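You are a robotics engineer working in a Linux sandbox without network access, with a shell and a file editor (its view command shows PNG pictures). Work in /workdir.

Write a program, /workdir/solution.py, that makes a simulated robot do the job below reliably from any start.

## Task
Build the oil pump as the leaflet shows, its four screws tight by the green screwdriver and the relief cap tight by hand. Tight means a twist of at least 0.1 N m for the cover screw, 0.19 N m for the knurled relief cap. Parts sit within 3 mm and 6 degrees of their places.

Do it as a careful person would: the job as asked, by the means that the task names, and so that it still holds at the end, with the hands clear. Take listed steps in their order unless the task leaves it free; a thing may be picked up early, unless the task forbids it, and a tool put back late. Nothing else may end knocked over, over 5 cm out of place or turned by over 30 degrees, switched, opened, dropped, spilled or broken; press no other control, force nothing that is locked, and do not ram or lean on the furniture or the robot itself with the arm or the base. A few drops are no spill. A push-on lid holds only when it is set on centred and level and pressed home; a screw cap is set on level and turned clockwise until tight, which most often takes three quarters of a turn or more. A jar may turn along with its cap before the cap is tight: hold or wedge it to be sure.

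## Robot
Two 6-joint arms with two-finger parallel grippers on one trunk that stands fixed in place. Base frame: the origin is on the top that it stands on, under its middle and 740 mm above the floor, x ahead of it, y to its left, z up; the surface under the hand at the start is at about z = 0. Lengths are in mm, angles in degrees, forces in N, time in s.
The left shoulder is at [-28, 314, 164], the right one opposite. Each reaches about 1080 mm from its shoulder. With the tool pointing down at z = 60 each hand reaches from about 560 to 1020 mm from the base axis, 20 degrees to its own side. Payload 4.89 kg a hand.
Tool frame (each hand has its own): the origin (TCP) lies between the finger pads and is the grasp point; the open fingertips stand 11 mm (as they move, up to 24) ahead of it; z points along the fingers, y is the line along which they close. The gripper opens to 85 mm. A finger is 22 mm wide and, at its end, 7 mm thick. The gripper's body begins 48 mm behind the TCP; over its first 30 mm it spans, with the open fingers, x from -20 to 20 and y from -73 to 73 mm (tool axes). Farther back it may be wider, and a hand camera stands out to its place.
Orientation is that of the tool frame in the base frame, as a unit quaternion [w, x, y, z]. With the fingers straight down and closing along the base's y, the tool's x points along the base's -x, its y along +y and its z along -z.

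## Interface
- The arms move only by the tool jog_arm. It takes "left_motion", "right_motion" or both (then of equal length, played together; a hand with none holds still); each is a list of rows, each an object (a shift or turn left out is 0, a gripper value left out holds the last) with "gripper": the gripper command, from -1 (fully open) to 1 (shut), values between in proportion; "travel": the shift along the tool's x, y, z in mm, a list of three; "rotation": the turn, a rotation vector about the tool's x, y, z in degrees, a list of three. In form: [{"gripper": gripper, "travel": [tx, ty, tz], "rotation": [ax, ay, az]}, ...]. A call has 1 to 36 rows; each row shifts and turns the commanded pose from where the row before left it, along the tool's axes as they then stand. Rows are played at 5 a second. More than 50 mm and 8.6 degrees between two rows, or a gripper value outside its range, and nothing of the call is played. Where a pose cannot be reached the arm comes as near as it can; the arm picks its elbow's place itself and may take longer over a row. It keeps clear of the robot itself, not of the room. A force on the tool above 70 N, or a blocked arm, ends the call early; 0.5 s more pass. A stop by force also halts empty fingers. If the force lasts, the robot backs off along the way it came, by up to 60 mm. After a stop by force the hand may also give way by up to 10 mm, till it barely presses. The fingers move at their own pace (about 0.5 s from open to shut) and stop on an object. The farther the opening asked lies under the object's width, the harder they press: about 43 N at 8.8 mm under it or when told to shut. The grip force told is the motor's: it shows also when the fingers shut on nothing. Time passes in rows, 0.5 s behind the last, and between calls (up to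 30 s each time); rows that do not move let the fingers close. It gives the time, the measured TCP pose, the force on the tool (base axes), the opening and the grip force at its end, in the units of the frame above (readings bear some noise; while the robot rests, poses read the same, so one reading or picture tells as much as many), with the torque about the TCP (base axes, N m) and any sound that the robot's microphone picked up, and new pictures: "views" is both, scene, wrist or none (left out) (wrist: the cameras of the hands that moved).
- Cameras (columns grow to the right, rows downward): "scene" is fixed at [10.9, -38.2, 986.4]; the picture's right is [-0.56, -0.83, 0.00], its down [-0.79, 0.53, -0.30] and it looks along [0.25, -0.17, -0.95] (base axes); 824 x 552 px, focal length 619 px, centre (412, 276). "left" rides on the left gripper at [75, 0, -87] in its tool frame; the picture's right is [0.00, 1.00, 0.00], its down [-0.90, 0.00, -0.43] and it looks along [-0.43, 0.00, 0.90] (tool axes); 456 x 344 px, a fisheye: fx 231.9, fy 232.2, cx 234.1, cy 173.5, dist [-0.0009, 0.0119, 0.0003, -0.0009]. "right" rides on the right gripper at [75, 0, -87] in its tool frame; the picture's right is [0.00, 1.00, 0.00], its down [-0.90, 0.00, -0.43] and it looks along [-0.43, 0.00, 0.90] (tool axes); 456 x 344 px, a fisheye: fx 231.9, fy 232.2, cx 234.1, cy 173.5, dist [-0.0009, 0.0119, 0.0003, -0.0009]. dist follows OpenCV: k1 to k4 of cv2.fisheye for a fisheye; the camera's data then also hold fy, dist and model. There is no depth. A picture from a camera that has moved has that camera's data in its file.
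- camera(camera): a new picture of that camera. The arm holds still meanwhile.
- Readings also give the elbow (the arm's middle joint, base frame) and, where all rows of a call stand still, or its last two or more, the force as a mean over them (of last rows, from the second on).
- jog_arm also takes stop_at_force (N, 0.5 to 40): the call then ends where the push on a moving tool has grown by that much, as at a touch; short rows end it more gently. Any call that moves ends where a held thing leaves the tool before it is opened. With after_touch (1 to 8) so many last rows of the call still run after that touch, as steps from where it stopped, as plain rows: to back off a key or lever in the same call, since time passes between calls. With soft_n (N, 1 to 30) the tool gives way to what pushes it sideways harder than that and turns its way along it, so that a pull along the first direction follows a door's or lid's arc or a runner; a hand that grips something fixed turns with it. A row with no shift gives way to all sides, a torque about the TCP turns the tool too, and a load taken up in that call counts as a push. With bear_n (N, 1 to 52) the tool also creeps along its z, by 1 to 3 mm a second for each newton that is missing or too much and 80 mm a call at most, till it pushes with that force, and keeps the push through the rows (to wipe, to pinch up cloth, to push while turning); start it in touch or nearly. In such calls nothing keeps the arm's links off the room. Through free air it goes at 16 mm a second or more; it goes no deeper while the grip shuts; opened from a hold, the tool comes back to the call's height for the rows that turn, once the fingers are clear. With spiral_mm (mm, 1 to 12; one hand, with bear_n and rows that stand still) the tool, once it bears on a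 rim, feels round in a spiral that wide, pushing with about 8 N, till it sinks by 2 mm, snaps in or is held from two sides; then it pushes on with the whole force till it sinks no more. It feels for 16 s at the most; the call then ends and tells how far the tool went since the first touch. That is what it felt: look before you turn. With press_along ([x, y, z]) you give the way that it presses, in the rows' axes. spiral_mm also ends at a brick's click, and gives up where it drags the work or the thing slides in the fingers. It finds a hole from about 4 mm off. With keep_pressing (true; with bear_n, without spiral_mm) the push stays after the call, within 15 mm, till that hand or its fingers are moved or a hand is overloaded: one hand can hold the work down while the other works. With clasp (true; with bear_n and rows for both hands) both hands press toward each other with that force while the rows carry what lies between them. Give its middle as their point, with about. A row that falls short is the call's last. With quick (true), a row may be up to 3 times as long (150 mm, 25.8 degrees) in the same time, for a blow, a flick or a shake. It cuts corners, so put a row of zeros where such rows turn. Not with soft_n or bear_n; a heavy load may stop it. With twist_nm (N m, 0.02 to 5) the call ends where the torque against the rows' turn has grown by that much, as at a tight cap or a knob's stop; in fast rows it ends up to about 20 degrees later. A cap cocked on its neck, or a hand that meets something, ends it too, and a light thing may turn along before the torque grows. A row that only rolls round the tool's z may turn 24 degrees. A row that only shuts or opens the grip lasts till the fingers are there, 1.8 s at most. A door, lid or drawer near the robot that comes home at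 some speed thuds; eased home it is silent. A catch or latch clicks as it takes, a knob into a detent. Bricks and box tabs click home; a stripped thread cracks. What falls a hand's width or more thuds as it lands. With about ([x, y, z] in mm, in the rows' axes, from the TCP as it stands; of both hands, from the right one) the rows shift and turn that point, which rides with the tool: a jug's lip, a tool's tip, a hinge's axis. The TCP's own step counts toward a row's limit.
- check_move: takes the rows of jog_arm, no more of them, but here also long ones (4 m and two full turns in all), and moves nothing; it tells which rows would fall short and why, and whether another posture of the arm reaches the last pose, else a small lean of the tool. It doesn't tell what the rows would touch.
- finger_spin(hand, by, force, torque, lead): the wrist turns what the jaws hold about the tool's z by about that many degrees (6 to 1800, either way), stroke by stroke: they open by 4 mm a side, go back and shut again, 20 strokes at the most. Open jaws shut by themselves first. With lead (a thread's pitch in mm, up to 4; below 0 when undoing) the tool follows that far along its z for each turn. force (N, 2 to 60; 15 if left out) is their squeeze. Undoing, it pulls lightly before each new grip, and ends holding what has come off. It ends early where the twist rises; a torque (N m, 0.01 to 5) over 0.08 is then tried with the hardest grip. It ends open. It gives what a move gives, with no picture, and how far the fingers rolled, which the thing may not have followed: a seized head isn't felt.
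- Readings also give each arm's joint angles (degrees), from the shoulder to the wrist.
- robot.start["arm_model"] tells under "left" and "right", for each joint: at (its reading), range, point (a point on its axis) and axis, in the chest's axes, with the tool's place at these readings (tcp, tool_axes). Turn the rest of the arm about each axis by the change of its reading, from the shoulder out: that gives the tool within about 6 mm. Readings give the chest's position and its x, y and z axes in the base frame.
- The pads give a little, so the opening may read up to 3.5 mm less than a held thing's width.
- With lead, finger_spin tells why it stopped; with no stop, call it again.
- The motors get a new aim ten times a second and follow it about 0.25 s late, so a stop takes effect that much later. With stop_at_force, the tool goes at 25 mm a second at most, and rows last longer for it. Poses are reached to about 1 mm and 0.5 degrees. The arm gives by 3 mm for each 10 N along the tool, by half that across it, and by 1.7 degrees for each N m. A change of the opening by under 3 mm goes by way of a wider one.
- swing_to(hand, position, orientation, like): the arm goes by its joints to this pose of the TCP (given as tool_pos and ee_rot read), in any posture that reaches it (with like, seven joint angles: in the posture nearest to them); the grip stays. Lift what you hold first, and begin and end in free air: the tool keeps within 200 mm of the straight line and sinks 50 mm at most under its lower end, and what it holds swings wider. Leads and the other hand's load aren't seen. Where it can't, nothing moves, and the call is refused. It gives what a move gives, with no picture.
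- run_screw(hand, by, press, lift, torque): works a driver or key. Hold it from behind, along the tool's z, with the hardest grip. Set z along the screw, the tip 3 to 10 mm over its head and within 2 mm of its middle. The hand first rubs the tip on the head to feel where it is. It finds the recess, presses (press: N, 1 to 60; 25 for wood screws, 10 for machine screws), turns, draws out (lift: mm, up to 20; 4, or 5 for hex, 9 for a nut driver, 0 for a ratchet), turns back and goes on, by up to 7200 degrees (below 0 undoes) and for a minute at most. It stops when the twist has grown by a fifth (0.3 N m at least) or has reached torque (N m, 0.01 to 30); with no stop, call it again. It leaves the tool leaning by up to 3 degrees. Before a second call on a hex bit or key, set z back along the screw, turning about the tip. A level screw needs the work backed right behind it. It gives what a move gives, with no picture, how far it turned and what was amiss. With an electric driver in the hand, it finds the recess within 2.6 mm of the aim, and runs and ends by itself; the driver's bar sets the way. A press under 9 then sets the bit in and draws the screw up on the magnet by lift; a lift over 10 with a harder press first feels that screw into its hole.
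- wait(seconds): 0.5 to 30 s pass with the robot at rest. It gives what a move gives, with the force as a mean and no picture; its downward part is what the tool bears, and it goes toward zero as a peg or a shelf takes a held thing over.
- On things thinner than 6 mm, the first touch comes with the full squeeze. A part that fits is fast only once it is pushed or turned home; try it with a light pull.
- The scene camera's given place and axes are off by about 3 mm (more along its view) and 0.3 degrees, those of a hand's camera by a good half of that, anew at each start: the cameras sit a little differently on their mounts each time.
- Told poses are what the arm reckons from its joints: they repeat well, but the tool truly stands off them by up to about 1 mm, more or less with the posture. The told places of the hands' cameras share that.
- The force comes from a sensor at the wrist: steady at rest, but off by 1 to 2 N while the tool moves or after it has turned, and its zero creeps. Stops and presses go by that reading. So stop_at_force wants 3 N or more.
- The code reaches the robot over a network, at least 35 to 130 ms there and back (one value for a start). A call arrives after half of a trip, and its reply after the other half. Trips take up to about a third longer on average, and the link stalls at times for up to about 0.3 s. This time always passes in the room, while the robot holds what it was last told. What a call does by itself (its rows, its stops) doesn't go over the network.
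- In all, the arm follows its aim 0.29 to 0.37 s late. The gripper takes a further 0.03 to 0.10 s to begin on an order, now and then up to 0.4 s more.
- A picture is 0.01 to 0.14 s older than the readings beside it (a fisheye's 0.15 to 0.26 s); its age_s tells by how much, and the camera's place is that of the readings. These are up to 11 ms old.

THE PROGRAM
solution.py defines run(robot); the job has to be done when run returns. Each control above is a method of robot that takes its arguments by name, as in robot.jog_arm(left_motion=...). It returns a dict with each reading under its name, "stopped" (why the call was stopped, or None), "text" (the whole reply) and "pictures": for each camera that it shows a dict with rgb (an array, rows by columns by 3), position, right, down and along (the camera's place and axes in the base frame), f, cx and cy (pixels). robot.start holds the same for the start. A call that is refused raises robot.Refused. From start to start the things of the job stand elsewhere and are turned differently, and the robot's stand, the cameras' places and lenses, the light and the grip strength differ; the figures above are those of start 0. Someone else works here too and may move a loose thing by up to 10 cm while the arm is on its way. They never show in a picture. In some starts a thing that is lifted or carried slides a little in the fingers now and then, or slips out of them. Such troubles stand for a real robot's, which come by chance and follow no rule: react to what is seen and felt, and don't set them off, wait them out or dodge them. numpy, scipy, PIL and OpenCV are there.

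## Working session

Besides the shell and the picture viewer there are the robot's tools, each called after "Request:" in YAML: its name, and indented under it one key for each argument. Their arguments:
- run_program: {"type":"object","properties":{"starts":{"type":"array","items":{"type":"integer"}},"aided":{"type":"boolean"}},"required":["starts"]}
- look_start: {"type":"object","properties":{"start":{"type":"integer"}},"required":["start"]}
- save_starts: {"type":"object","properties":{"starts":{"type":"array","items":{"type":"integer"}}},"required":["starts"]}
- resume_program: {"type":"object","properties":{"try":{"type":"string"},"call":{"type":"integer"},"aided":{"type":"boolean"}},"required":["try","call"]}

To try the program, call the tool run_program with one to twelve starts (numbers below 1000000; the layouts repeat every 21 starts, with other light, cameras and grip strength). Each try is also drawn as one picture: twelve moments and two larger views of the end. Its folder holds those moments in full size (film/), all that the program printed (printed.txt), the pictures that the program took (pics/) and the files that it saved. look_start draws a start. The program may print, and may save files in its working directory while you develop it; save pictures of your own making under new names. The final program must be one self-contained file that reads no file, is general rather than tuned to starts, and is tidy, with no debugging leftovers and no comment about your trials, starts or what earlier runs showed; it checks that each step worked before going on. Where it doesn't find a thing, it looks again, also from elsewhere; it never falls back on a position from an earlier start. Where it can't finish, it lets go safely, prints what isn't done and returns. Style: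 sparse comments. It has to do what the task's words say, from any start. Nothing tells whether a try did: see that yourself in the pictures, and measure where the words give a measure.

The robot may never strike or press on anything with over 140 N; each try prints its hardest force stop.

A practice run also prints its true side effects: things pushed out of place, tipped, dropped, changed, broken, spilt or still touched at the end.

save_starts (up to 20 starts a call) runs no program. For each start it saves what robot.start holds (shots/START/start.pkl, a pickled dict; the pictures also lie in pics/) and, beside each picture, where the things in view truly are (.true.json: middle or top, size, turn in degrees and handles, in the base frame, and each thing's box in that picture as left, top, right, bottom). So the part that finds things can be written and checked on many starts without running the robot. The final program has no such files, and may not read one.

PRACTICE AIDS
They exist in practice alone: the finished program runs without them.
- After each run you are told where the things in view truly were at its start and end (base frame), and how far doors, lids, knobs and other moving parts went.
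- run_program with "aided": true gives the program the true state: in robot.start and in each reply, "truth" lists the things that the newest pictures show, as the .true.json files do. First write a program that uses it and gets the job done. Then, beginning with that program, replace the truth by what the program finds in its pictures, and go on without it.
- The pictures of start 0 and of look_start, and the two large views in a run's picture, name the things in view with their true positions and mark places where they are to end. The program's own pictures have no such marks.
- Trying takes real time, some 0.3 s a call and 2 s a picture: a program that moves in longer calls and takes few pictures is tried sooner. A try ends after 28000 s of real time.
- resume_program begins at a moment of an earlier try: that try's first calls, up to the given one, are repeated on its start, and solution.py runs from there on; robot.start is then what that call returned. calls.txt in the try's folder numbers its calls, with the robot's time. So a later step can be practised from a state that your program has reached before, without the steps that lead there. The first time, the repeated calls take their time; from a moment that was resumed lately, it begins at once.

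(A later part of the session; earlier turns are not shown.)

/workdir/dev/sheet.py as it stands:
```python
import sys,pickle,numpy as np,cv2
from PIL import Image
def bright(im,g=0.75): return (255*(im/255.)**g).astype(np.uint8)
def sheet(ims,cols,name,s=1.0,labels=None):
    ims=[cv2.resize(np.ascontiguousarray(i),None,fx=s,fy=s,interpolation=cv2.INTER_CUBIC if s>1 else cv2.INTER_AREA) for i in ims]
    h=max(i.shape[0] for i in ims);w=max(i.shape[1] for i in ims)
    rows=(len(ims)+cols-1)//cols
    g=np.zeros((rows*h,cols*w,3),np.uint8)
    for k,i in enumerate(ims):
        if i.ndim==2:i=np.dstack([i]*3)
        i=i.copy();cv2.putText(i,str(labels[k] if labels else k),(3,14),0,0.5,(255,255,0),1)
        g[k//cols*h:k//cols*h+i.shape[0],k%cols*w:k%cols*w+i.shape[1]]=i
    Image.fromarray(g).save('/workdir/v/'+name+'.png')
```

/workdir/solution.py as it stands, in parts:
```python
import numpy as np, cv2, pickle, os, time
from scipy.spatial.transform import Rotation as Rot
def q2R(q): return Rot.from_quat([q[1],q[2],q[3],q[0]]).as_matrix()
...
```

View /workdir/v/a.png

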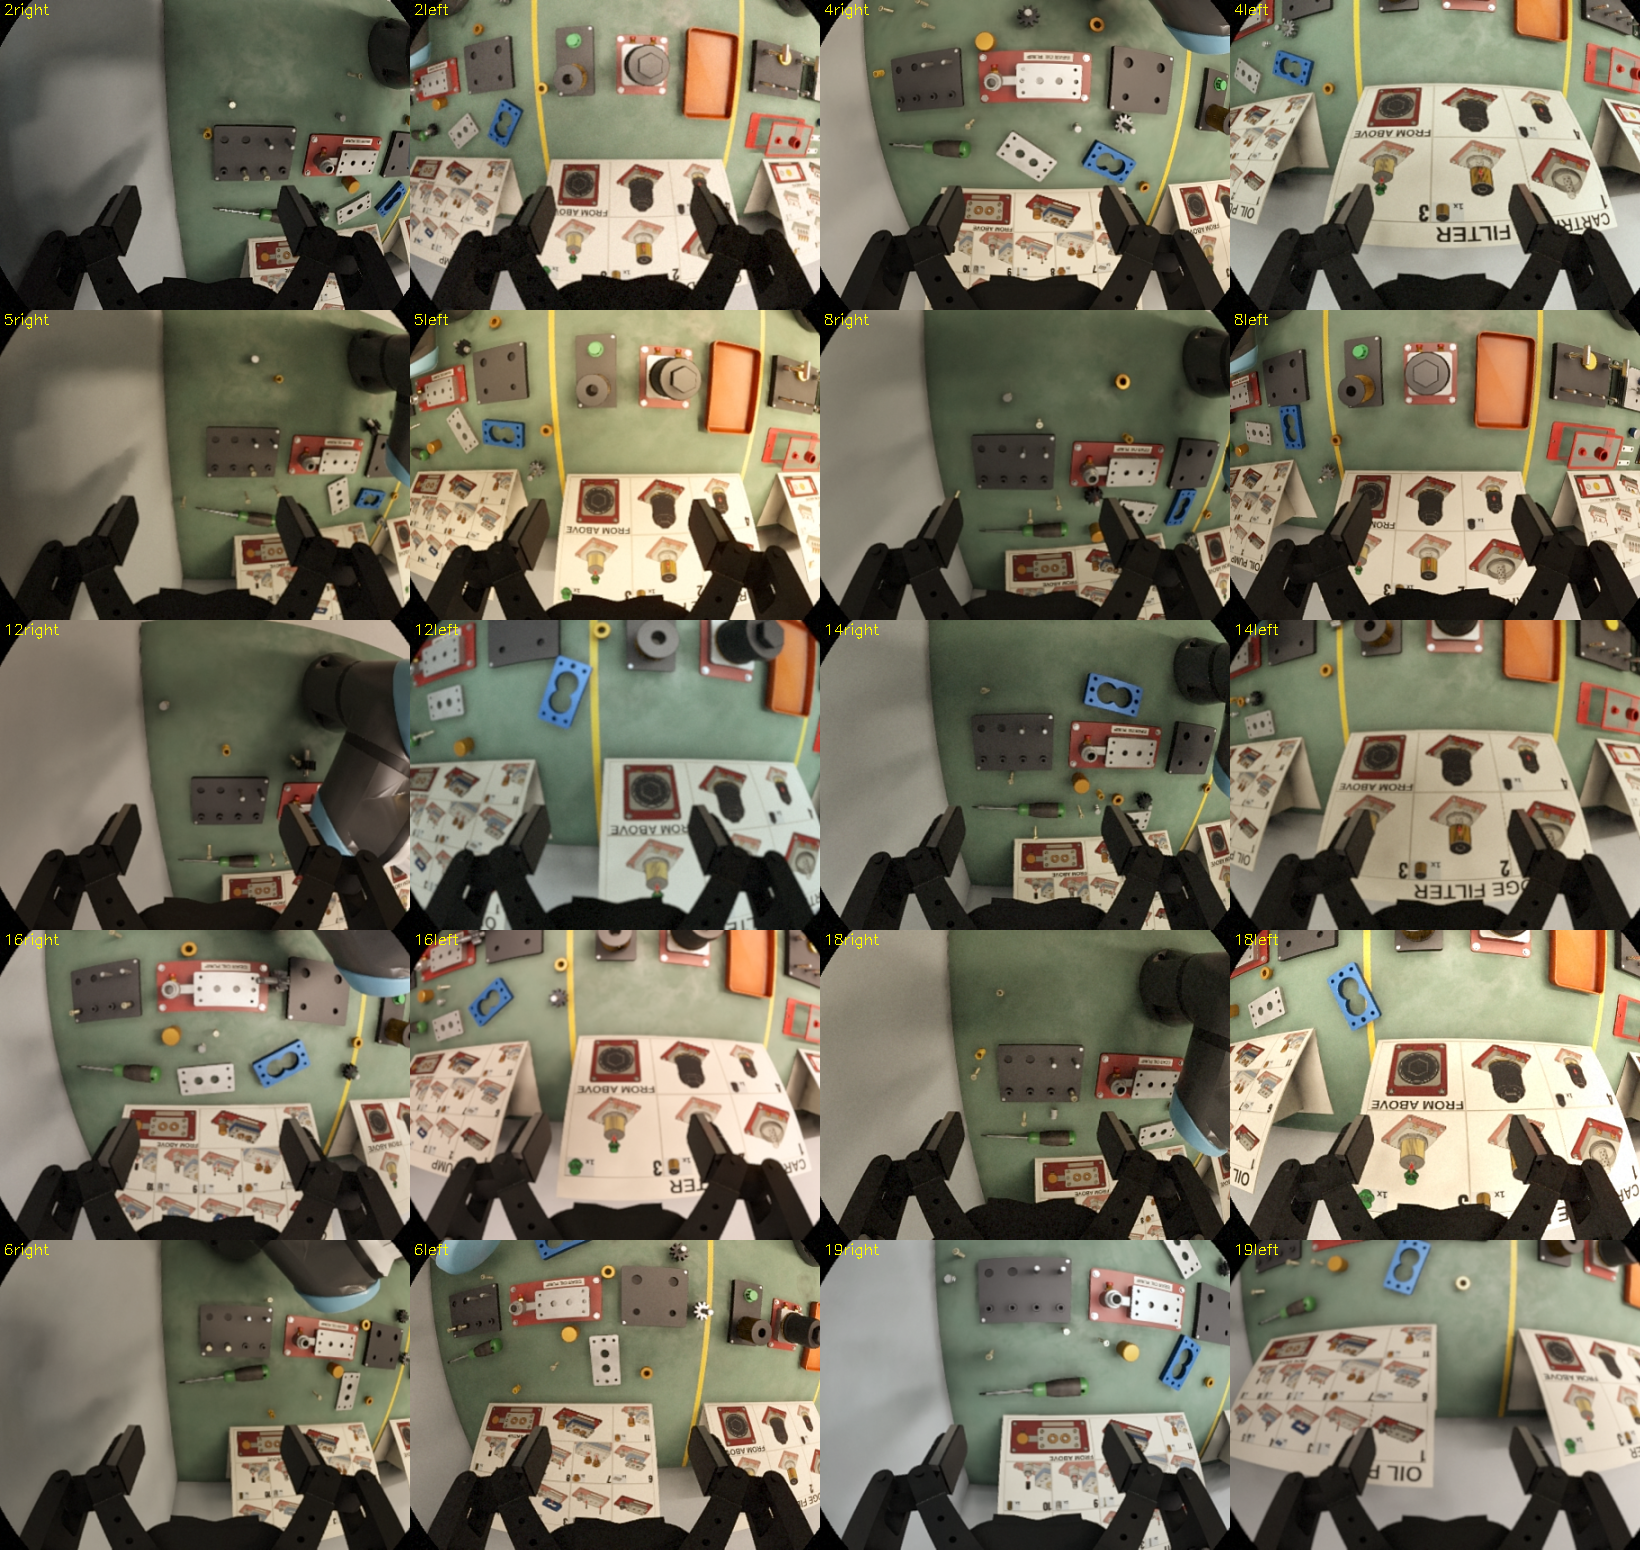

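```bash
mkdir -p /workdir/src; cd /workdir; cat > src/10_geom.py <<'E'
"""Builds the gear oil pump of the leaflet with two arms, guided by the hand cameras and by touch."""
import itertools

import cv2
import numpy as np
from scipy import ndimage
from scipy.spatial.transform import Rotation

X, Y, Z = np.eye(3)
HANDS = ("right", "left")
OTHER = {"right": "left", "left": "right"}


class Setback(Exception):
    """A step did not work out; it may be tried again."""


# ---------------------------------------------------------------- poses

def pose(p=(0, 0, 0), R=np.eye(3)):
    T = np.eye(4)
    T[:3, :3], T[:3, 3] = R, p
    return T


def shift(x=0.0, y=0.0, z=0.0):
    return pose((x, y, z))


def turn(axis, degrees=1.0):
    return pose(R=Rotation.from_rotvec(np.asarray(axis, float) * degrees, degrees=True).as_matrix())


def inv(T):
    return np.linalg.inv(T)


def carry(T, points):
    return np.asarray(points, float) @ T[:3, :3].T + T[:3, 3]


def rotvec(R):
    return Rotation.from_matrix(R[:3, :3]).as_rotvec(degrees=True)


def norm(v):
    return np.linalg.norm(v, axis=-1)


def unit(v):
    return v / np.maximum(norm(v), 1e-9)[..., None]


def dot(a, b):
    return (a * b).sum(-1)


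def angle(a, b):
    return np.degrees(np.arccos(np.clip(dot(unit(a), unit(b)), -1, 1)))


def heading(v):
    return np.degrees(np.arctan2(v[1], v[0]))


def wrap(degrees, period=360.0):
    return (degrees + period / 2) % period - period / 2


def between(A, B, t):
    return pose(A[:3, 3] + t * (B[:3, 3] - A[:3, 3]), (A @ turn(rotvec(inv(A) @ B), t))[:3, :3])


def aligned(axis, p=(0, 0, 0)):
    """The pose at p whose z lies along axis, by the least turn."""
    about = np.cross(Z, axis)
    return pose(p) @ turn(unit(about) if norm(about) > 1e-6 else X, angle(Z, axis))


DOWN = turn(Y, 180)
E
cat > src/20_shapes.py <<'E'


# ---------------------------------------------------------------- shapes

def rod(radius, z0, z1, x=0.0, y=0.0):
    return [x, y, (z0 + z1) / 2, radius, radius, (z1 - z0) / 2, radius]


def slab(half_x, half_y, z0, z1, x=0.0, y=0.0, corner=4.0):
    return [x, y, (z0 + z1) / 2, half_x, half_y, (z1 - z0) / 2, corner]


# Each part stands on its origin, the way up that it is built in.
SHAPES = {
    "dowel": [rod(4, 0, 41)],
    "housing": [slab(29, 54, 0, 18)],
    "drive": [rod(6, 0, 12), rod(19, 12, 30), rod(6, 30, 67)],
    "idler": [rod(6, 0, 12), rod(19, 12, 30), rod(6, 30, 51)],
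    "cover": [slab(29, 54, 0, 12)],
    "bush": [rod(9, 0, 12), rod(13, 12, 20)],
    "screw": [rod(3, 0, 36), rod(5.5, 36, 40)],
    "piston": [rod(7, 0, 22)],
    "spring": [rod(6.5, 0, 26)],
    "cap": [rod(16, 0, 38)],
    "driver": [rod(3, 0, 100), rod(11, 100, 125), rod(15.5, 125, 204)],
    "base": [slab(29, 54, 6, 28), slab(50, 98, 0, 6, y=-23), slab(8, 14, 6, 22, y=-66, corner=0),
             rod(15, 6, 40, y=-92), rod(11, 40, 52, y=-92), slab(11, 6, 14, 28, -24, -92, 0)]
            + [rod(6, 6, 10, x, y) for x in (-42, 42) for y in (-113, 67)],
    "gear rack": [slab(57, 57, 0, 14, -10, 177)],
    "pin rack": [slab(50, 76, 0, 14, -10, -230)] + [rod(6.5, 14, 22, 20, -173 - 38 * i) for i in range(4)],
    "neighbour": [slab(62, 32, 0, 16, 0, 390), rod(28, 16, 80, 37, 390), rod(14, 16, 55, -35, 390),
                  slab(70, 62, 0, 40, 5, 525), rod(40, 40, 132, 15, 525), slab(130, 300, 0, 90, 20, 900)],
    "trunk": [rod(52, 0, 90), slab(80, 28, 85, 112, -8), rod(17, 112, 900)],
}


class Thing:
    def __init__(self, kind, T):
        self.kind, self.T = kind, T
        self.solids = np.array(SHAPES[kind], float)
        self.low = (self.solids[:, :3] - self.solids[:, 3:6]).min(0)
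        self.high = (self.solids[:, :3] + self.solids[:, 3:6]).max(0)
        self.length = self.high[2]
        self.built = False

    @property
    def middle(self):
        return carry(self.T, (self.low + self.high) / 2)

    @property
    def axis(self):
        return self.T[:3, 2]

    def distance(self, points):
        """Signed distance of points from the surface."""
        local = (points - self.T[:3, 3]) @ self.T[:3, :3]
        s = self.solids
        d = np.abs(local[..., None, :] - s[:, :3]) - s[:, 3:6]
        dx, dy = d[..., 0] + s[:, 6], d[..., 1] + s[:, 6]
        flat = np.hypot(np.maximum(dx, 0), np.maximum(dy, 0)) + np.minimum(np.maximum(dx, dy), 0) - s[:, 6]
        up = d[..., 2]
        return (np.hypot(np.maximum(flat, 0), np.maximum(up, 0)) + np.minimum(np.maximum(flat, up), 0)).min(-1)

    def skin(self, step=8.0):
        """Points on the side walls, in the thing's own frame."""
        rings = []
        for s in self.solids:
            outline = rim(s, step)[0]
            for z in np.linspace(-s[5], s[5], int(2 * s[5] / step) + 2):
                rings.append(outline + (s[2] + z) * Z)
        return np.vstack(rings)


def rim(solid, step):
    """Points and outward normals round a solid's cross-section, at height 0."""
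    x, y, _, hx, hy, _, r = solid
    points, normals = [], []
    corners = np.array([[1, 1, 0], [-1, 1, 0], [-1, -1, 0], [1, -1, 0]]) * [hx - r, hy - r, 0]
    for i in range(4):
        n = max(int(r * np.pi / 2 / step + 0.5), 1 if hx > r else 3)
        for a in (i + (np.arange(n) + 0.5) / n) * np.pi / 2:
            normals.append([np.cos(a), np.sin(a), 0])
            points.append(corners[i] + r * np.array(normals[-1]))
        side = corners[(i + 1) % 4] - corners[i]
        n = int(norm(side) / step + 0.5)
        for t in (np.arange(n) + 0.5) / max(n, 1):
            normals.append(np.cross(unit(side), Z))
            points.append(corners[i] + t * side + r * normals[-1])
    return np.array(points) + [x, y, 0], np.array(normals)
E
cat > src/30_arm.py <<'E'


# ---------------------------------------------------------------- arms

MIRROR = {"right": np.array([1.0, 1, 1]), "left": np.array([1.0, -1, 1])}
SHOULDER = np.array([60.0, -420, 163.9])
UPPER, FORE, SIDE, WRIST, TOOL = 425.0, 392.0, 134.0, 100.0, 242.0
JOINT_LOW = np.array([-165.0, -92, 12, -62, 15, -171])
JOINT_HIGH = np.array([165.0, 108, 161, 269, 165, 171])
CAMERA = np.array([75.0, 0, -87])
GAZE = unit(np.array([-0.43, 0, 0.903]))


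def links(hand, q):
    """Tool poses, and the links as capsules (start, end, radius), for rows of joint angles."""
    q = np.radians(np.atleast_2d(q))
    ahead = np.stack([np.cos(q[:, 0]), np.sin(q[:, 0]), 0 * q[:, 0]], -1)
    side = np.cross(Z, ahead)
    lift, bend, pitch, swing, roll = (q[:, i, None] for i in range(1, 6))
    upper = np.sin(lift) * ahead + np.cos(lift) * Z
    fore = np.sin(lift + bend) * ahead + np.cos(lift + bend) * Z
    out = np.cos(lift + bend - pitch) * ahead - np.sin(lift + bend - pitch) * Z
    z = np.sin(swing) * np.cross(side, out) + np.cos(swing) * side
    x = -out * np.cos(roll) - np.cross(z, out) * np.sin(roll)
    S = SHOULDER + 0 * ahead
    E = S + UPPER * upper
    V = E + FORE * fore
    W = V + SIDE * side + WRIST * out
    m = MIRROR[hand]
    capsules = [(S - 164 * Z, S - 100 * Z, 76), (S - 100 * Z, S + 20 * Z, 60),
                (S + 38 * side, S + 158 * side, 60), (S + 138 * side, E + 138 * side, 50),
                (E + 27 * side, E + 147 * side, 58), (E + 7 * side, V + 7 * side, 40),
                (V - 13 * side, V + 127 * side, 41), (W - 110 * out, W + 10 * out, 41),
                (W - 20 * z, W + 90 * z, 40)]
    T = np.tile(np.eye(4), (len(q), 1, 1))
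    T[:, :3] = np.stack([x * m, np.cross(z * m, x * m), z * m, (W + TOOL * z) * m], -1)
    return T, [(a * m, b * m, r) for a, b, r in capsules]


def joints(hand, T):
    """Joint angles for tool poses; NaN where out of reach."""
    T = np.reshape(T, (-1, 4, 4))
    x, z, p = (T[:, :3, i] * MIRROR[hand] for i in (0, 2, 3))
    W = p - TOOL * z - SHOULDER
    radius = np.hypot(W[:, 0], W[:, 1])
    with np.errstate(invalid="ignore"):
        pan = np.arctan2(W[:, 1], W[:, 0]) - np.arcsin(SIDE / np.where(radius > 150, radius, np.nan))
        ahead = np.stack([np.cos(pan), np.sin(pan), 0 * pan], -1)
        side = np.cross(Z, ahead)
        out = unit(np.cross(z, side))
        u, v = dot(W - WRIST * out, ahead), (W - WRIST * out)[:, 2]
        bend = np.arccos((u * u + v * v - UPPER ** 2 - FORE ** 2) / (2 * UPPER * FORE))
        lift = np.arctan2(u, v) - np.arctan2(FORE * np.sin(bend), UPPER + FORE * np.cos(bend))
        pitch = lift + bend - np.arctan2(-out[:, 2], dot(out, ahead))
        roll = np.arctan2(-dot(x, np.cross(z, out)), -dot(x, out))
        q = np.degrees(np.stack([pan, lift, bend, pitch, np.arccos(dot(z, side)), roll], -1))
        middle = (JOINT_LOW + JOINT_HIGH) / 2
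        q = wrap(q - middle) + middle
        q[~((q >= JOINT_LOW) & (q <= JOINT_HIGH)).all(1)] = np.nan
    return q


def fingertip(gap):
    """How far the fingertips stand ahead of the TCP."""
    return np.sqrt(57.15 ** 2 - (gap / 2 - 5.4) ** 2) - 32.5


def gripper_balls(gap):
    """The gripper as rows of x, y, z, radius and wanted margin, in the tool frame."""
    tip, y = fingertip(gap), gap / 2
    finger = [(x, y + 3.7, tip - z, 3.7, 0) for x in (-7.3, 0, 7.3) for z in (3.7, 10, 17.5, 25, 33)]
    finger += [(x, y + t, tip - 0.5, 0.3, 0) for x in (-10.3, 10.3) for t in (0.5, 7)]
    finger += [(x, y + 9.5, tip - z, 4, 0) for x in (-4, 4) for z in (11, 18, 25, 33)]
    knuckle = np.array([58 + gap * 0.1, -66 - gap * 0.27])
    heel, inner = np.array([y + 26, tip - 50]), np.array([y + 8, tip - 45])
    for x in (-9, 9):
        finger += [(x, *p, 8, 1) for p in np.linspace(heel, knuckle, 5)]
        finger += [(x, *(heel + inner) / 2, 8, 1)]
        finger += [(x * 1.3, *p, 8, 1) for p in np.linspace(inner, (13, -81), 5)[:4]]
    body = [(0, s, -68, 21, 2) for s in (-14, 14)] + [(0, s, -86, 22, 2) for s in (-24, 24)]
    body += [(0, 0, z, 40, 3) for z in (-118, -140)]
    body += [(-40, s, z, 16, 3) for s in (-10, 10) for z in (-93, -110, -127)]
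    body += [(83, 0, -100, 26, 3), (52, 0, -117, 14, 3)]
    finger = np.array(finger)
    return np.vstack([finger, finger * [1, -1, 1, 1, 1], body])


def link_balls(capsules):
    counts = (0, 0, 3, 9, 3, 11, 4, 4, 4)
    centres = [a + t * (b - a) for (a, b, _), n in zip(capsules, counts) for t in np.linspace(0, 1, n)]
    radii = [r for (_, _, r), n in zip(capsules, counts) for _ in range(n)]
    return np.stack(centres, 1), np.array(radii, float)


def capsule_distance(points, capsules):
    nearest = np.inf
    for a, b, r in capsules:
        a, ab = a[:, None], (b - a)[:, None]
        t = np.clip(dot(points - a, ab) / dot(ab, ab), 0, 1)
        nearest = np.minimum(nearest, norm(points - a - t[..., None] * ab) - r)
    return nearest
E
cat > src/40_robot.py <<'E'


# ---------------------------------------------------------------- moving

STAGE_WALL, STAGE_BACK, STAGE_LEAFLET = -391.0, 450.0, 218.0
PARKS = {
    "left": [(-10, -15, 105, 90, 90, 0), (-50, -15, 105, 90, 90, 0), (-10, -25, 75, 50, 90, 0)],
    "right": [(pan, lift, bend, lift + bend, 90, 0) for lift, bend in ((-22, 95), (-20, 55), (0, 35))
              for pan in range(-150, 151, 15)],
}


class Rig:
    """The robot in its room: what stands where, and collision-free motion."""

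    def __init__(self, robot):
        self.robot = robot
        self.read(robot.start)
        self.aim = {h: self.tool(h) for h in HANDS}
        self.opening = dict.fromkeys(HANDS, 85.0)
        self.load = dict.fromkeys(HANDS)
        self.things = [Thing("trunk", pose())]
        self.station = None
        self.random = np.random.default_rng(0)

    def read(self, reply):
        self.now = reply
        return reply

    def tool(self, hand):
        w, x, y, z = self.now[hand + "_ee_rot"]
        return pose(self.now[hand + "_tool_pos"], Rotation.from_quat([x, y, z, w]).as_matrix())

    def q(self, hand):
        return np.delete(np.array(self.now[hand + "_joint angles"], float), 2)

    def gap(self, hand):
        return self.now[hand + "_finger_gap"]

    def force(self, hand):
        return np.array(self.now[hand + "_wrist_force"], float)

    def torque(self, hand):
        return np.array(self.now[hand + "_ft_torque"], float)

    def hand_balls(self, hand, gap=None, load=True):
        """The gripper and its load; load is a (thing, pose in the tool) pair, or True for the present one."""
        balls = gripper_balls(self.gap(hand) if gap is None else gap)
        load = self.load[hand] if load is True else load
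        if load:
            skin = carry(load[1], load[0].skin(10))
            balls = np.vstack([balls, np.c_[skin, np.zeros((len(skin), 2))]])
        return balls

    def room_distance(self, points, skip=(), reach=110.0):
        p = carry(inv(self.station), points)
        leaflet = np.maximum((STAGE_LEAFLET - p[..., 0]) * 0.892 + p[..., 2] * 0.452, p[..., 2] - 270)
        d = np.minimum(np.minimum(p[..., 2], leaflet), np.minimum(p[..., 1] - STAGE_WALL, STAGE_BACK - p[..., 0]))
        held = [load[0] for load in self.load.values() if load]
        for thing in self.things:
            if thing not in skip and thing not in held:
                local = carry(inv(thing.T), points)
                near = ((local > thing.low - reach) & (local < thing.high + reach)).all(-1)
                d[near] = np.minimum(d[near], thing.distance(points[near]))
        return d

    def clearance(self, hand, q, balls, skip=(), other="now"):
        """Spare room (mm) per posture. other: the other arm's joints, "now", or None for its foot alone."""
        q = np.atleast_2d(q)
        spare = np.full(len(q), -99.0)
        valid = np.flatnonzero(np.isfinite(q).all(1))
        for part in np.array_split(valid, len(valid) // 300 + 1) if len(valid) else ():
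            T, capsules = links(hand, q[part])
            grip = balls[:, :3] @ T[:, :3, :3].transpose(0, 2, 1) + T[:, None, :3, 3]
            arm, radii = link_balls(capsules)
            worst = [(self.room_distance(grip, skip, 65) - balls[:, 3] - balls[:, 4]).min(1),
                     (self.room_distance(arm, skip, 90) - radii - 4).min(1),
                     (capsule_distance(grip, capsules[:4] + capsules[5:6]) - balls[:, 3] - 9).min(1),
                     (capsule_distance(arm[:, -12:], capsules[:4]) - radii[-12:] - 9).min(1)]
            points = np.concatenate([grip, arm], 1)
            sizes = np.r_[balls[:, 3], radii]
            mate = OTHER[hand]
            mate_T, mate_links = links(mate, self.q(mate) if other is None or isinstance(other, str) else other)
            if other is None:
                mate_links = mate_links[:2]
            else:
                held = self.hand_balls(mate)
                spots = carry(mate_T[0], held[:, :3])
                for row, index in [np.nonzero(norm(points - mate_T[0, :3, 3]) < 280)]:
                    if len(row):
                        d = np.full(points.shape[:2], 99.0)
                        d[row, index] = (cdist(points[row, index], spots) - held[:, 3]).min(1) - sizes[index]
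                        worst.append(d.min(1) - 9)
            worst.append((capsule_distance(points, mate_links) - sizes - 10).min(1))
            spare[part] = np.min(worst, 0)
        return spare

    def route(self, hand, goal, margin=14.0, tries=400):
        """Joint-space waypoints to goal, or None."""
        start, balls = self.q(hand), self.hand_balls(hand)
        ends = links(hand, [start, goal])[0][:, :3, 3]
        ends_spare = self.clearance(hand, [start, goal], balls)

        def free(a, b):
            q = np.linspace(a, b, int(np.abs((b - a) * [1, 1, 1, 0.6, 0.6, 0.4]).max() / 1.2) + 2)
            away = norm(links(hand, q)[0][:, None, :3, 3] - ends)
            need = np.minimum(margin, (np.minimum(ends_spare, margin) - 1.5 + 0.06 * away).min(1))
            return all((self.clearance(hand, q[k], balls) >= need[k]).all()
                       for k in (slice(None, None, 7), slice(None)))

        if free(start, goal):
            return [start, goal]
        trees = [[(start, None)], [(goal, None)]]
        for attempt in range(tries):
            side = attempt % 2
            spread = min(0.25 + attempt / 60, 2.0)
            mix = self.random.random()
            q = start + mix * (goal - start) + spread * self.random.normal(0, [25, 14, 18, 22, 14, 40])
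            if attempt < 12:
                base = links(hand, (start, goal)[side])[0][0]
                q = joints(hand, shift(z=45 * (attempt // 2 + 1)) @ base)[0]
            q = np.clip(q, JOINT_LOW, JOINT_HIGH)
            if self.clearance(hand, q, balls)[0] < min(margin, ends_spare.min() + 3):
                continue
            joined = []
            for tree in trees:
                near = sorted(tree, key=lambda node: norm((node[0] - q) * [1, 1, 1, 0.5, 0.5, 0.3]))[:2]
                parent = next((node for node in near if free(node[0], q)), None)
                if parent:
                    tree.append((q, parent))
                    joined.append(tree[-1])
            if len(joined) == 2:
                halves = []
                for node in joined:
                    halves.append([])
                    while node:
                        halves[-1].append(node[0])
                        node = node[1]
                path = halves[0][::-1] + halves[1][1:]
                short = [path[0]]
                while len(path) > 1:
                    k = next(k for k in range(len(path) - 1, 0, -1) if k == 1 or free(path[0], path[k]))
                    path = path[k:]
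                    short.append(path[0])
                return short
        return None

    def play(self, hand, poses, opening=None, **options):
        """Runs through tool poses, a row each."""
        if opening is not None:
            self.opening[hand] = float(np.clip(opening, 0, 85))
        rows, at = [], self.aim[hand]
        for T in poses:
            step, at = inv(at) @ T, T
            rows.append({"gripper": 1 - self.opening[hand] / 42.5,
                         "travel": step[:3, 3].tolist(), "rotation": rotvec(step).tolist()})
        for i in range(0, len(rows), 36):
            reply = self.read(self.robot.jog_arm(**{hand + "_motion": rows[i:i + 36]}, **options))
            if reply["stopped"]:
                break
        off = inv(at) @ self.tool(hand)
        if reply["stopped"] or "bear_n" in options or "soft_n" in options or norm(off[:3, 3]) > 6:
            at = self.tool(hand)
        elif norm(off[:3, 3]) < 2.5:
            at = between(at, self.tool(hand), 0.25)
        self.aim[hand] = at
        return reply

    def line(self, hand, T, step=40.0, **options):
        A = self.aim[hand]
        n = int(max(norm(T[:3, 3] - A[:3, 3]) / step, norm(rotvec(inv(A) @ T)) / 7)) + 1
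        return self.play(hand, [between(A, T, (i + 1) / n) for i in range(n)], **options)

    def set_opening(self, hand, opening):
        return self.play(hand, [self.aim[hand]] * 2, opening)

    def follow(self, hand, path):
        for a, b in zip(path, path[1:]):
            T = links(hand, np.linspace(a, b, 101))[0]
            turns = Rotation.from_matrix(T[:-1, :3, :3].transpose(0, 2, 1) @ T[1:, :3, :3]).magnitude()
            effort = np.maximum(norm(np.diff(T[:, :3, 3], axis=0)) / 36, np.degrees(turns) / 7.2)
            total = np.r_[0, np.cumsum(effort)]
            marks = np.interp(np.linspace(0, total[-1], int(total[-1]) + 2)[1:], total, np.linspace(0, 1, 101))
            reply = self.play(hand, links(hand, a + marks[:, None] * (b - a))[0])
            if reply["stopped"]:
                raise Setback("stopped on the way: " + reply["stopped"])
            if norm(self.tool(hand)[:3, 3] - T[-1, :3, 3]) > 8:
                raise Setback("the arm fell short")

    def park_for(self, hand, postures, balls, skip=()):
        """Postures of the other arm that leave room for these postures of hand, the nearest first."""
        mate = OTHER[hand]
        parks = np.array(PARKS[mate], float)
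        parks = parks[self.clearance(mate, parks, self.hand_balls(mate), other=None) > 15]
        alone = np.minimum(self.clearance(hand, postures, balls, skip, None), 25) - 0.5
        for park in [self.q(mate)] + sorted(parks, key=lambda q: norm((q - self.q(mate))[:3])):
            if (self.clearance(hand, postures, balls, skip, park) >= alone).all():
                yield park

    def go(self, hand, T, then=(), skip=()):
        """Moves through free air to T; the other arm makes way for it and for the poses that follow."""
        postures = joints(hand, np.array([T, *then]))
        if not np.isfinite(postures).all():
            raise Setback("out of reach")
        mate = OTHER[hand]
        for park in itertools.islice(self.park_for(hand, postures, self.hand_balls(hand), skip), 4):
            if norm(park - self.q(mate)) > 1:
                path = self.route(mate, park, tries=120)
                if path is None:
                    self.park(hand)
                    path = self.route(mate, park)
                if path is None:
                    continue
                self.follow(mate, path)
            path = self.route(hand, postures[0], tries=250)
            if path is not None:
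                return self.follow(hand, path)
        raise Setback("no free way")

    def park(self, hand):
        parks = np.array(PARKS[hand], float)
        parks = parks[self.clearance(hand, parks, self.hand_balls(hand)) > 15]
        for q in sorted(parks, key=lambda q: norm((q - self.q(hand))[:3]))[:3]:
            path = self.route(hand, q, tries=150)
            if path is not None:
                return self.follow(hand, path)
E
sed -i 's/^from scipy.spatial.transform/from scipy.spatial.distance import cdist\nfrom scipy.spatial.transform/' src/10_geom.py
cat > dev/exp.py <<'E'

import pickle,time,sys
sys.path.insert(0,'/workdir/dev')
NAMES={'dowel pin':'dowel','gear housing':'housing','long-shafted drive gear':'drive','black idler gear':'idler','pump cover':'cover','bronze bush':'bush','relief piston':'piston','relief spring':'spring','cover screw':'screw','knurled relief cap':'cap','green cross screwdriver':'driver'}
def truth_things(tr):
    out=[]
    for t in tr:
        if t['name'] not in NAMES: continue
        th=Thing(NAMES[t['name']],pose())
        if th.kind=='driver': R=turn(Z,t['yaw'])@turn(Y,-90)
        elif th.kind in('housing','cover'): R=turn(Z,t['yaw']+90)
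        else: R=turn(Z,t['yaw'])@turn(Y,t['tilt'])
        th.T=pose(t['centre'])@R@shift(z=-th.length/2); th.raw=t; out.append(th)
    return out
def setup(robot,st=None):
    r=Rig(robot); th=truth_things(robot.start.get('truth',[]))
    if st is None:
        d=max((t for t in th if t.kind=='dowel'),key=lambda t:t.T[1,3]); st=d.T[:2,3]+[40,173]
    r.station=shift(*st)
    r.things+=th+[Thing(k,r.station) for k in('base','gear rack','pin rack','neighbour')]
    r.pics=[]
    return r
def pic(r,h,tag=''):
    o=r.robot.camera(camera=h);p=o['pictures'][h];p['tool']=r.tool(h) if h!='scene' else None;p['gap']=r.gap(h) if h!='scene' else 0;p['truth']=o.get('truth');p['tag']=tag;p['hand']=h
    p['q']={k:r.q(k) for k in HANDS};p['tools']={k:r.tool(k) for k in HANDS};p['gaps']={k:r.gap(k) for k in HANDS}
    r.pics.append(p);pickle.dump(r.pics,open('pics.pkl','wb'));return p
def say(r,h,tag=''):
    o=r.now;print(tag,'|',o['time'],o[h+'_tool_pos'],'F',o[h+'_wrist_force'],'M',o[h+'_ft_torque'],'gap',o[h+'_finger_gap'],o[h+'_gripper_force'],'|',o['stopped'],[l for l in o['text'].split('\n') if not l.startswith(('left','right','chest','time','stops so')) and l!=o['stopped']])
def tell(p,kind):
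    print('   truth',[(t['centre'],t['yaw'],t['tilt']) for t in p['truth'] if NAMES.get(t['name'])==kind])
E
cat > mk.sh <<'E'
#!/bin/bash
# experiment build: library + dev helpers + given body
cd /workdir; cat src/[1-4]*.py dev/exp.py $1 > solution.py; python3 -c "import ast;ast.parse(open('solution.py').read())"
E
chmod +x mk.sh
cat > /tmp/body.py <<'E'
def run(robot):
    r=setup(robot); h='right'; S=r.station
    def view(c,d,R):
        T=pose(np.array(c)-R[:3,:3]@(GAZE*d+CAMERA))@R
        t=time.time(); r.go(h,T); print('go',time.time()-t); return pic(r,h)
    for c in ([300,-187,28],[290,-380,20]):
        for a in (0,90,180,-90):
            try: view(c,190,turn(Z,a)@DOWN)
            except Setback as e: print(a,e)
    dw=sorted((t for t in r.things if t.kind=='dowel'),key=lambda t:-t.T[1,3])
    for d,y,off in zip(dw,(45,-45),(0,1.5)):
        r.set_opening(h,30)
        G=shift(z=25+fingertip(8))@turn(Z,90)@DOWN
        P=pose(d.T[:3,3])@G
        r.go(h,shift(z=60)@P,[P],[d]); pic(r,h)
        r.line(h,P,15); say(r,h,'at')
        r.set_opening(h,0); say(r,h,'shut'); held=inv(r.tool(h))@pose(d.T[:3,3])
        r.line(h,shift(z=15)@P,5); say(r,h,'pull')
        r.line(h,shift(z=70)@P); r.load[h]=(d,held); tell(pic(r,h),'dowel')
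        goal=S@shift(off,y,28)@G@held; goal=pose(carry(S,[off,y,28]))@inv(held)
        r.go(h,shift(z=40)@goal); r.line(h,shift(z=4)@goal,15); say(r,h,'above'); print((r.tool(h)@held)[:3,3]); tell(pic(r,h),'dowel')
        r.line(h,shift(z=-20)@goal,2,stop_at_force=6); say(r,h,'down'); print((r.tool(h)@held)[:3,3]); tell(pic(r,h),'dowel')
        if (r.tool(h)@held)[2,3]>24:
            r.play(h,[r.aim[h]]*3,bear_n=15,spiral_mm=4); say(r,h,'spiral'); print((r.tool(h)@held)[:3,3]); tell(pic(r,h),'dowel')
        r.play(h,[r.aim[h]]*10,bear_n=25); say(r,h,'bear'); print((r.tool(h)@held)[:3,3]); tell(pic(r,h),'dowel')
        r.line(h,shift(z=6)@r.tool(h),1); say(r,h,'relax')
        r.set_opening(h,30); r.load[h]=None; d.T=pose(carry(S,[0,y,17]))
        r.line(h,shift(z=50)@r.tool(h)); tell(pic(r,h),'dowel')
E
./mk.sh /tmp/body.py
```

```text
(no output)
```

Request:
run_program:
  starts: [10]
  aided: true

```text
start 10: the program ran to its end; ended at 94 s after 57 calls; force stops 0; side effects: none; picture: runs/007_start10/film.png
truly, at the start (base frame, mm): dowel pin middle [260.0, -360.0, 25.0], turned -90.0 degrees; dowel pin middle [260.0, -398.0, 25.0], turned -90.0 degrees; gear housing middle [370.0, -274.0, 9.0], turned 90.0 degrees; long-shafted drive gear middle [418.0, 24.0, 34.0], turned 105.0 degrees; black idler gear middle [87.0, -66.0, 26.0], turned -148.0 degrees; pump cover middle [410.0, -121.0, 6.0], turned -57.0 degrees; bronze bush middle [312.0, 95.0, 10.0], turned -82.0 degrees; bronze bush middle [221.0, 88.0, 10.0], turned 29.0 degrees; relief piston middle [397.0, -403.0, 11.0], turned 113.0 degrees; relief spring middle [194.0, -269.0, 13.0], turned 164.0 degrees; cover screw middle [320.0, -360.0, 24.0], turned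 -90.0 degrees; cover screw middle [439.0, -317.0, 20.0], turned 53.0 degrees; cover screw middle [324.0, -530.0, 20.0], turned 120.0 degrees; cover screw middle [235.0, -540.0, 20.0], turned -64.0 degrees; knurled relief cap middle [449.0, -227.0, 19.0], turned 170.0 degrees; oil pump leaflet middle [625.0, -203.0, 133.0], turned -90.0 degrees
truly, at the end (base frame, mm): dowel pin middle [262.0, -359.0, 25.0], turned -90.0 degrees; dowel pin middle [260.0, -398.0, 25.0], turned -90.0 degrees; gear housing middle [370.0, -274.0, 9.0], turned 90.0 degrees; long-shafted drive gear middle [418.0, 24.0, 34.0], turned 105.0 degrees; black idler gear middle [87.0, -66.0, 26.0], turned -148.0 degrees; pump cover middle [410.0, -121.0, 6.0], turned -57.0 degrees; bronze bush middle [312.0, 95.0, 10.0], turned -82.0 degrees; bronze bush middle [221.0, 88.0, 10.0], turned 29.0 degrees; relief piston middle [397.0, -403.0, 11.0], turned 113.0 degrees; relief spring middle [194.0, -269.0, 13.0], turned 164.0 degrees; cover screw middle [320.0, -360.0, 24.0], turned -90.0 degrees; cover screw middle [439.0, -317.0, 20.0], turned 53.0 degrees; cover screw middle [324.0, -530.0, 20.0], turned 120.0 degrees; cover screw middle [235.0, -540.0, 20.0], turned -64.0 degrees; knurled relief cap middle [449.0, -227.0, 19.0], turned 170.0 degrees; green cross screwdriver middle [487.0, -379.0, 15.0], turned -88.0 degrees
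56
go 2.6846649646759033
go 8.08196210861206
go 2.8445489406585693
at | 50.1 [260.2, -360.9, 65.7] F [-0.8, -0.1, 0.6] M [0.08, -0.09, 0.03] gap 30.1 0.0 | None []
shut | 51.7 [260.9, -360.9, 68.7] F [-0.6, -0.2, 8.9] M [0.08, -0.1, 0.02] gap 0.0 28.9 | None []
pull | 52.7 [259.6, -359.9, 68.8] F [-0.6, -0.2, 0.8] M [0.1, -0.06, 0.03] gap 0.0 28.4 | None []
   truth [([262.0, -359.0, 25.0], -90.0, 9), ([260.0, -398.0, 25.0], -90.0, 0)]
above | 57.6 [300.5, -142.6, 96.1] F [-0.9, 0.1, 0.7] M [0.03, -0.11, 0.04] gap 0.0 27.9 | None []
[ 299.60000162 -141.88161388   31.89771091]
   truth [([262.0, -359.0, 25.0], -90.0, 9), ([260.0, -398.0, 25.0], -90.0, 0)]
down | 60.9 [300.7, -142.9, 72.3] F [0.5, -0.1, 0.3] M [0.02, 0.06, 0.01] gap 0.0 27.9 | None []
[ 299.80000162 -142.18161388    8.09771091]
   truth [([262.0, -359.0, 25.0], -90.0, 9), ([260.0, -398.0, 25.0], -90.0, 0)]
bear | 63.9 [300.7, -142.8, 51.4] F [-5.6, -3.9, 27.0] M [-0.08, 0.27, 0.0] gap 0.0 28.2 | None []
[ 299.70919387 -142.17242109  -12.80190377]
   truth [([262.0, -359.0, 25.0], -90.0, 9), ([260.0, -398.0, 25.0], -90.0, 0)]
relax | 66.2 [300.7, -142.8, 51.4] F [-1.0, -1.0, 6.6] M [-0.02, 0.11, 0.0] gap 0.0 28.6 | None []
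   truth [([262.0, -359.0, 25.0], -90.0, 9), ([260.0, -398.0, 25.0], -90.0, 0)]
at | 74.6 [260.2, -397.7, 71.2] F [0.3, 0.0, -0.2] M [0.01, 0.03, 0.0] gap 30.1 0.0 | None []
shut | 76.0 [260.2, -397.7, 71.1] F [0.1, -0.2, 0.0] M [0.02, 0.02, 0.01] gap 0.0 28.2 | None []
pull | 77.0 [260.4, -397.5, 70.0] F [0.3, -0.4, -0.2] M [0.04, 0.03, 0.0] gap 0.0 28.0 | None []
   truth [([262.0, -359.0, 25.0], -90.0, 9), ([260.0, -398.0, 25.0], -90.0, 0)]
above | 81.5 [301.3, -231.6, 98.8] F [0.5, -0.4, -0.2] M [0.05, 0.07, 0.0] gap 0.0 28.3 | None []
[ 301.00580287 -231.80580282   32.19999179]
   truth [([262.0, -359.0, 25.0], -90.0, 9), ([260.0, -398.0, 25.0], -90.0, 0)]
down | 85.1 [301.7, -232.0, 75.8] F [0.3, 0.0, 0.2] M [0.0, 0.04, 0.01] gap 0.0 27.8 | None []
[ 301.40580287 -232.20580282    9.19999179]
   truth [([262.0, -359.0, 25.0], -90.0, 9), ([260.0, -398.0, 25.0], -90.0, 0)]
bear | 88.0 [301.7, -231.4, 51.4] F [-6.9, -1.4, 24.9] M [-0.18, 0.24, -0.03] gap 0.0 27.7 | None []
[ 301.31160433 -231.88839842  -15.19805264]
   truth [([262.0, -359.0, 25.0], -90.0, 9), ([260.0, -398.0, 25.0], -90.0, 0)]
relax | 90.3 [301.7, -231.5, 51.4] F [-1.9, -0.2, 7.2] M [-0.12, 0.11, 0.01] gap 0.0 28.2 | None []
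   truth [([262.0, -359.0, 25.0], -90.0, 9), ([260.0, -398.0, 25.0], -90.0, 0)]
```

```bash
cd /workdir; cat > last.sh <<'E'
#!/bin/bash
cd /workdir; d=$(ls -d runs/*|tail -1); echo $d; cut -c1-${2:-420} $d/printed.txt | tail -${3:-150}
[ -f $d/pics.pkl ] && python3 - <<F
import sys;sys.path.insert(0,'dev')
from sheet import *
P=pickle.load(open('$d/pics.pkl','rb'))
sheet([bright(p['rgb'][40:300,78:378]) for p in P],${1:-6},'a',1,[str(i)+p.get('tag','') for i,p in enumerate(P)])
F
E
chmod +x last.sh; ./last.sh
```

```text
runs/007_start10
go 2.2730679512023926
go 2.610184907913208
go 2.419750690460205
go 7.966475486755371
go 2.9014320373535156
go 2.6846649646759033
go 8.08196210861206
go 2.8445489406585693
at | 50.1 [260.2, -360.9, 65.7] F [-0.8, -0.1, 0.6] M [0.08, -0.09, 0.03] gap 30.1 0.0 | None []
shut | 51.7 [260.9, -360.9, 68.7] F [-0.6, -0.2, 8.9] M [0.08, -0.1, 0.02] gap 0.0 28.9 | None []
pull | 52.7 [259.6, -359.9, 68.8] F [-0.6, -0.2, 0.8] M [0.1, -0.06, 0.03] gap 0.0 28.4 | None []
   truth [([262.0, -359.0, 25.0], -90.0, 9), ([260.0, -398.0, 25.0], -90.0, 0)]
above | 57.6 [300.5, -142.6, 96.1] F [-0.9, 0.1, 0.7] M [0.03, -0.11, 0.04] gap 0.0 27.9 | None []
[ 299.60000162 -141.88161388   31.89771091]
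   truth [([262.0, -359.0, 25.0], -90.0, 9), ([260.0, -398.0, 25.0], -90.0, 0)]
down | 60.9 [300.7, -142.9, 72.3] F [0.5, -0.1, 0.3] M [0.02, 0.06, 0.01] gap 0.0 27.9 | None []
[ 299.80000162 -142.18161388    8.09771091]
   truth [([262.0, -359.0, 25.0], -90.0, 9), ([260.0, -398.0, 25.0], -90.0, 0)]
bear | 63.9 [300.7, -142.8, 51.4] F [-5.6, -3.9, 27.0] M [-0.08, 0.27, 0.0] gap 0.0 28.2 | None []
[ 299.70919387 -142.17242109  -12.80190377]
   truth [([262.0, -359.0, 25.0], -90.0, 9), ([260.0, -398.0, 25.0], -90.0, 0)]
relax | 66.2 [300.7, -142.8, 51.4] F [-1.0, -1.0, 6.6] M [-0.02, 0.11, 0.0] gap 0.0 28.6 | None []
   truth [([262.0, -359.0, 25.0], -90.0, 9), ([260.0, -398.0, 25.0], -90.0, 0)]
at | 74.6 [260.2, -397.7, 71.2] F [0.3, 0.0, -0.2] M [0.01, 0.03, 0.0] gap 30.1 0.0 | None []
shut | 76.0 [260.2, -397.7, 71.1] F [0.1, -0.2, 0.0] M [0.02, 0.02, 0.01] gap 0.0 28.2 | None []
pull | 77.0 [260.4, -397.5, 70.0] F [0.3, -0.4, -0.2] M [0.04, 0.03, 0.0] gap 0.0 28.0 | None []
   truth [([262.0, -359.0, 25.0], -90.0, 9), ([260.0, -398.0, 25.0], -90.0, 0)]
above | 81.5 [301.3, -231.6, 98.8] F [0.5, -0.4, -0.2] M [0.05, 0.07, 0.0] gap 0.0 28.3 | None []
[ 301.00580287 -231.80580282   32.19999179]
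   truth [([262.0, -359.0, 25.0], -90.0, 9), ([260.0, -398.0, 25.0], -90.0, 0)]
down | 85.1 [301.7, -232.0, 75.8] F [0.3, 0.0, 0.2] M [0.0, 0.04, 0.01] gap 0.0 27.8 | None []
[ 301.40580287 -232.20580282    9.19999179]
   truth [([262.0, -359.0, 25.0], -90.0, 9), ([260.0, -398.0, 25.0], -90.0, 0)]
bear | 88.0 [301.7, -231.4, 51.4] F [-6.9, -1.4, 24.9] M [-0.18, 0.24, -0.03] gap 0.0 27.7 | None []
[ 301.31160433 -231.88839842  -15.19805264]
   truth [([262.0, -359.0, 25.0], -90.0, 9), ([260.0, -398.0, 25.0], -90.0, 0)]
relax | 90.3 [301.7, -231.5, 51.4] F [-1.9, -0.2, 7.2] M [-0.12, 0.11, 0.01] gap 0.0 28.2 | None []
   truth [([262.0, -359.0, 25.0], -90.0, 9), ([260.0, -398.0, 25.0], -90.0, 0)]
```

```bash
cd /workdir; python3 - <<'E'
s=open('src/40_robot.py').read()
a=s.index('        off = inv(at) @ self.tool(hand)\n');b=s.index('        self.aim[hand] = at\n')
s=s[:a]+'''        unloaded = self.unloaded(hand)
        if reply["stopped"] or "bear_n" in options or "soft_n" in options or norm((at - unloaded)[:3, 3]) > 3:
            at = unloaded
        elif norm(self.force(hand)) < 4:
            at = between(at, unloaded, 0.25)
'''+s[b:]
s=s.replace('''    def hand_balls(''','''    def unloaded(self, hand):
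        """Where the tool would stand without the arm's give."""
        T, force = self.tool(hand), self.force(hand)
        return T @ pose(-(force @ T[:3, :3]) * [0.15, 0.15, 0.3] * (norm(force) > 4))

    def hand_balls(''')
open('src/40_robot.py','w').write(s)
E
cat > src/45_grasp.py <<'E'


# ---------------------------------------------------------------- grasps

# Width at the grip, lowest height of the fingertips, and highest point worth gripping.
GRIPS = {
    "dowel": (8, 22, 37), "housing": (58, 4, 14), "drive": (12, 46, 62), "idler": (12, 35, 47),
    "cover": (58, 3, 9), "bush": (26, 13.5, 17), "screw": (11, 32, 38), "piston": (14, 12, 18),
    "spring": (13, 14, 22), "cap": (32, 16, 32),
}
PLATES = ("housing", "cover")


def grip_pose(kind, pitch):
    """The tool in the part's frame, leaning by pitch about the closing line."""
    width, lowest, highest = GRIPS[kind]
    s, c = abs(np.sin(np.radians(pitch))), abs(np.cos(np.radians(pitch)))
    anchor = min(lowest + 6 * c + 11 * s, highest)
    G = shift(z=anchor) @ turn(Y, pitch) @ DOWN @ shift(z=6 - fingertip(width))
    return turn(Z, 90) @ G if kind in PLATES else G


def spins(kind):
    return [turn(Z, a) for a in range(0, 360, 180 if kind in PLATES else 15)]


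def spare_room(rig, hand, poses, checks):
    """Least clearance of each pose over checks of (offset in the tool, lift, balls, things to skip)."""
    poses = np.array(poses)
    spare = np.full(len(poses), 99.0)
    for back, lift, balls, skip in checks:
        alive = np.flatnonzero(spare > 0)
        if len(alive):
            q = joints(hand, shift(z=lift) @ poses[alive] @ shift(z=-back))
            spare[alive] = np.minimum(spare[alive], rig.clearance(hand, q, balls, skip, None))
    return spare
E
cat >> dev/exp.py <<'E'
def plan(r,h,th,goal,pitches=(0,),spare=16,lift=0,skip=(),want=None):
    w=GRIPS[th.kind][0];best=None
    for pitch in pitches:
        G=grip_pose(th.kind,pitch)
        P=[th.T@s@G for s in spins(th.kind)];Q=[goal@s@G for s in spins(th.kind)]
        a=spare_room(r,h,P,[(0,0,gripper_balls(w+spare),()),(0,0,gripper_balls(w),[th]),(60,0,gripper_balls(w+spare),()),(0,60,gripper_balls(w),[th])])
        b=spare_room(r,h,Q,[(0,lift,gripper_balls(w+8),[th,*skip]),(0,60,gripper_balls(w+8),[th])])
        if a.max()>1 and b.max()>0:
            ca=np.minimum(a,6)*10-np.nan_to_num(np.abs(joints(h,P)[:,5]-r.q(h)[5]))/10;i=ca.argmax()
            cb=np.minimum(b,6)*10-np.nan_to_num(np.abs(joints(h,Q)[:,5]-joints(h,P[i])[0,5]))/10
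            if want is not None: cb=cb-np.array([abs(wrap(heading(q[:3,1])-want,180)) for q in Q])
            j=cb.argmax()
            print('plan',th.kind,pitch,a[i].round(1),b[j].round(1),round(heading(P[i][:3,0])),round(heading(Q[j][:3,0])))
            return P[i],Q[j],G,spins(th.kind)[i]
    raise Setback('no plan %s %s %s'%(th.kind,a.max(),b.max()))
def take(r,h,th,goal,spare=16,squeeze=None,**k):
    P,Q,G,s=plan(r,h,th,goal,spare=spare,**k);w=GRIPS[th.kind][0]
    r.set_opening(h,w+spare)
    r.go(h,P@shift(z=-60),[P],[th]); pic(r,h,'pre')
    r.line(h,P,15); say(r,h,'at')
    r.set_opening(h,0 if squeeze is None else w-squeeze); say(r,h,'shut'); held=inv(r.tool(h))@th.T@s; held[1,3]=0
    r.line(h,shift(z=60)@P,15); say(r,h,'up'); r.load[h]=(th,held); tell(pic(r,h,'held'),th.kind)
    Q=Q.copy();Q[:3,3]+=goal[:3,3]-(Q@held)[:3,3]
    return Q,held
def where(r,h,held,tag,look=None):
    say(r,h,tag);print('     part at',(r.tool(h)@held)[:3,3].round(1))
    if look: tell(pic(r,h,tag),look)
def drop(r,h,th,goal):
    r.line(h,r.tool(h),2)
    r.set_opening(h,GRIPS[th.kind][0]+8); r.load[h]=None; th.T=goal
    r.line(h,shift(z=60)@r.tool(h),15); tell(pic(r,h,'done'),th.kind)
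def seat(r,h,th,Q,held,start,depth,force=20,spiral=4):
    r.go(h,shift(z=start+35)@Q,[Q],r.things); r.line(h,shift(z=start+4)@Q,15); where(r,h,held,'above',th.kind)
    r.line(h,shift(z=-4)@Q,2,stop_at_force=6); where(r,h,held,'down',th.kind)
    if (r.tool(h)@inv(Q))[2,3]>depth and spiral:
        r.play(h,[r.aim[h]]*3,bear_n=12,spiral_mm=spiral); where(r,h,held,'spiral',th.kind)
    if force: r.play(h,[r.aim[h]]*10,bear_n=force); where(r,h,held,'bear',th.kind)
E
cat > /tmp/body.py <<'E'
def run(robot):
    r=setup(robot); h='right'; S=r.station
    dw=sorted((t for t in r.things if t.kind=='dowel'),key=lambda t:-t.T[1,3])
    for d,y,off in zip(dw,(45,-45),(0,1.5)):
        goal=S@shift(off,y,16)
        Q,held=take(r,h,d,goal)
        seat(r,h,d,Q,held,11,7)
        drop(r,h,d,goal)
    get=lambda k:[t for t in r.things if t.kind==k]
    d=get('housing')[0];goal=S@shift(z=27)
    Q,held=take(r,h,d,goal); seat(r,h,d,Q,held,31,3); drop(r,h,d,goal)
    d=get('drive')[0];goal=S@shift(0,16,15)
    Q,held=take(r,h,d,goal); seat(r,h,d,Q,held,30,3,10); drop(r,h,d,goal)
E
./mk.sh /tmp/body.py
```

```text
(no output)
```

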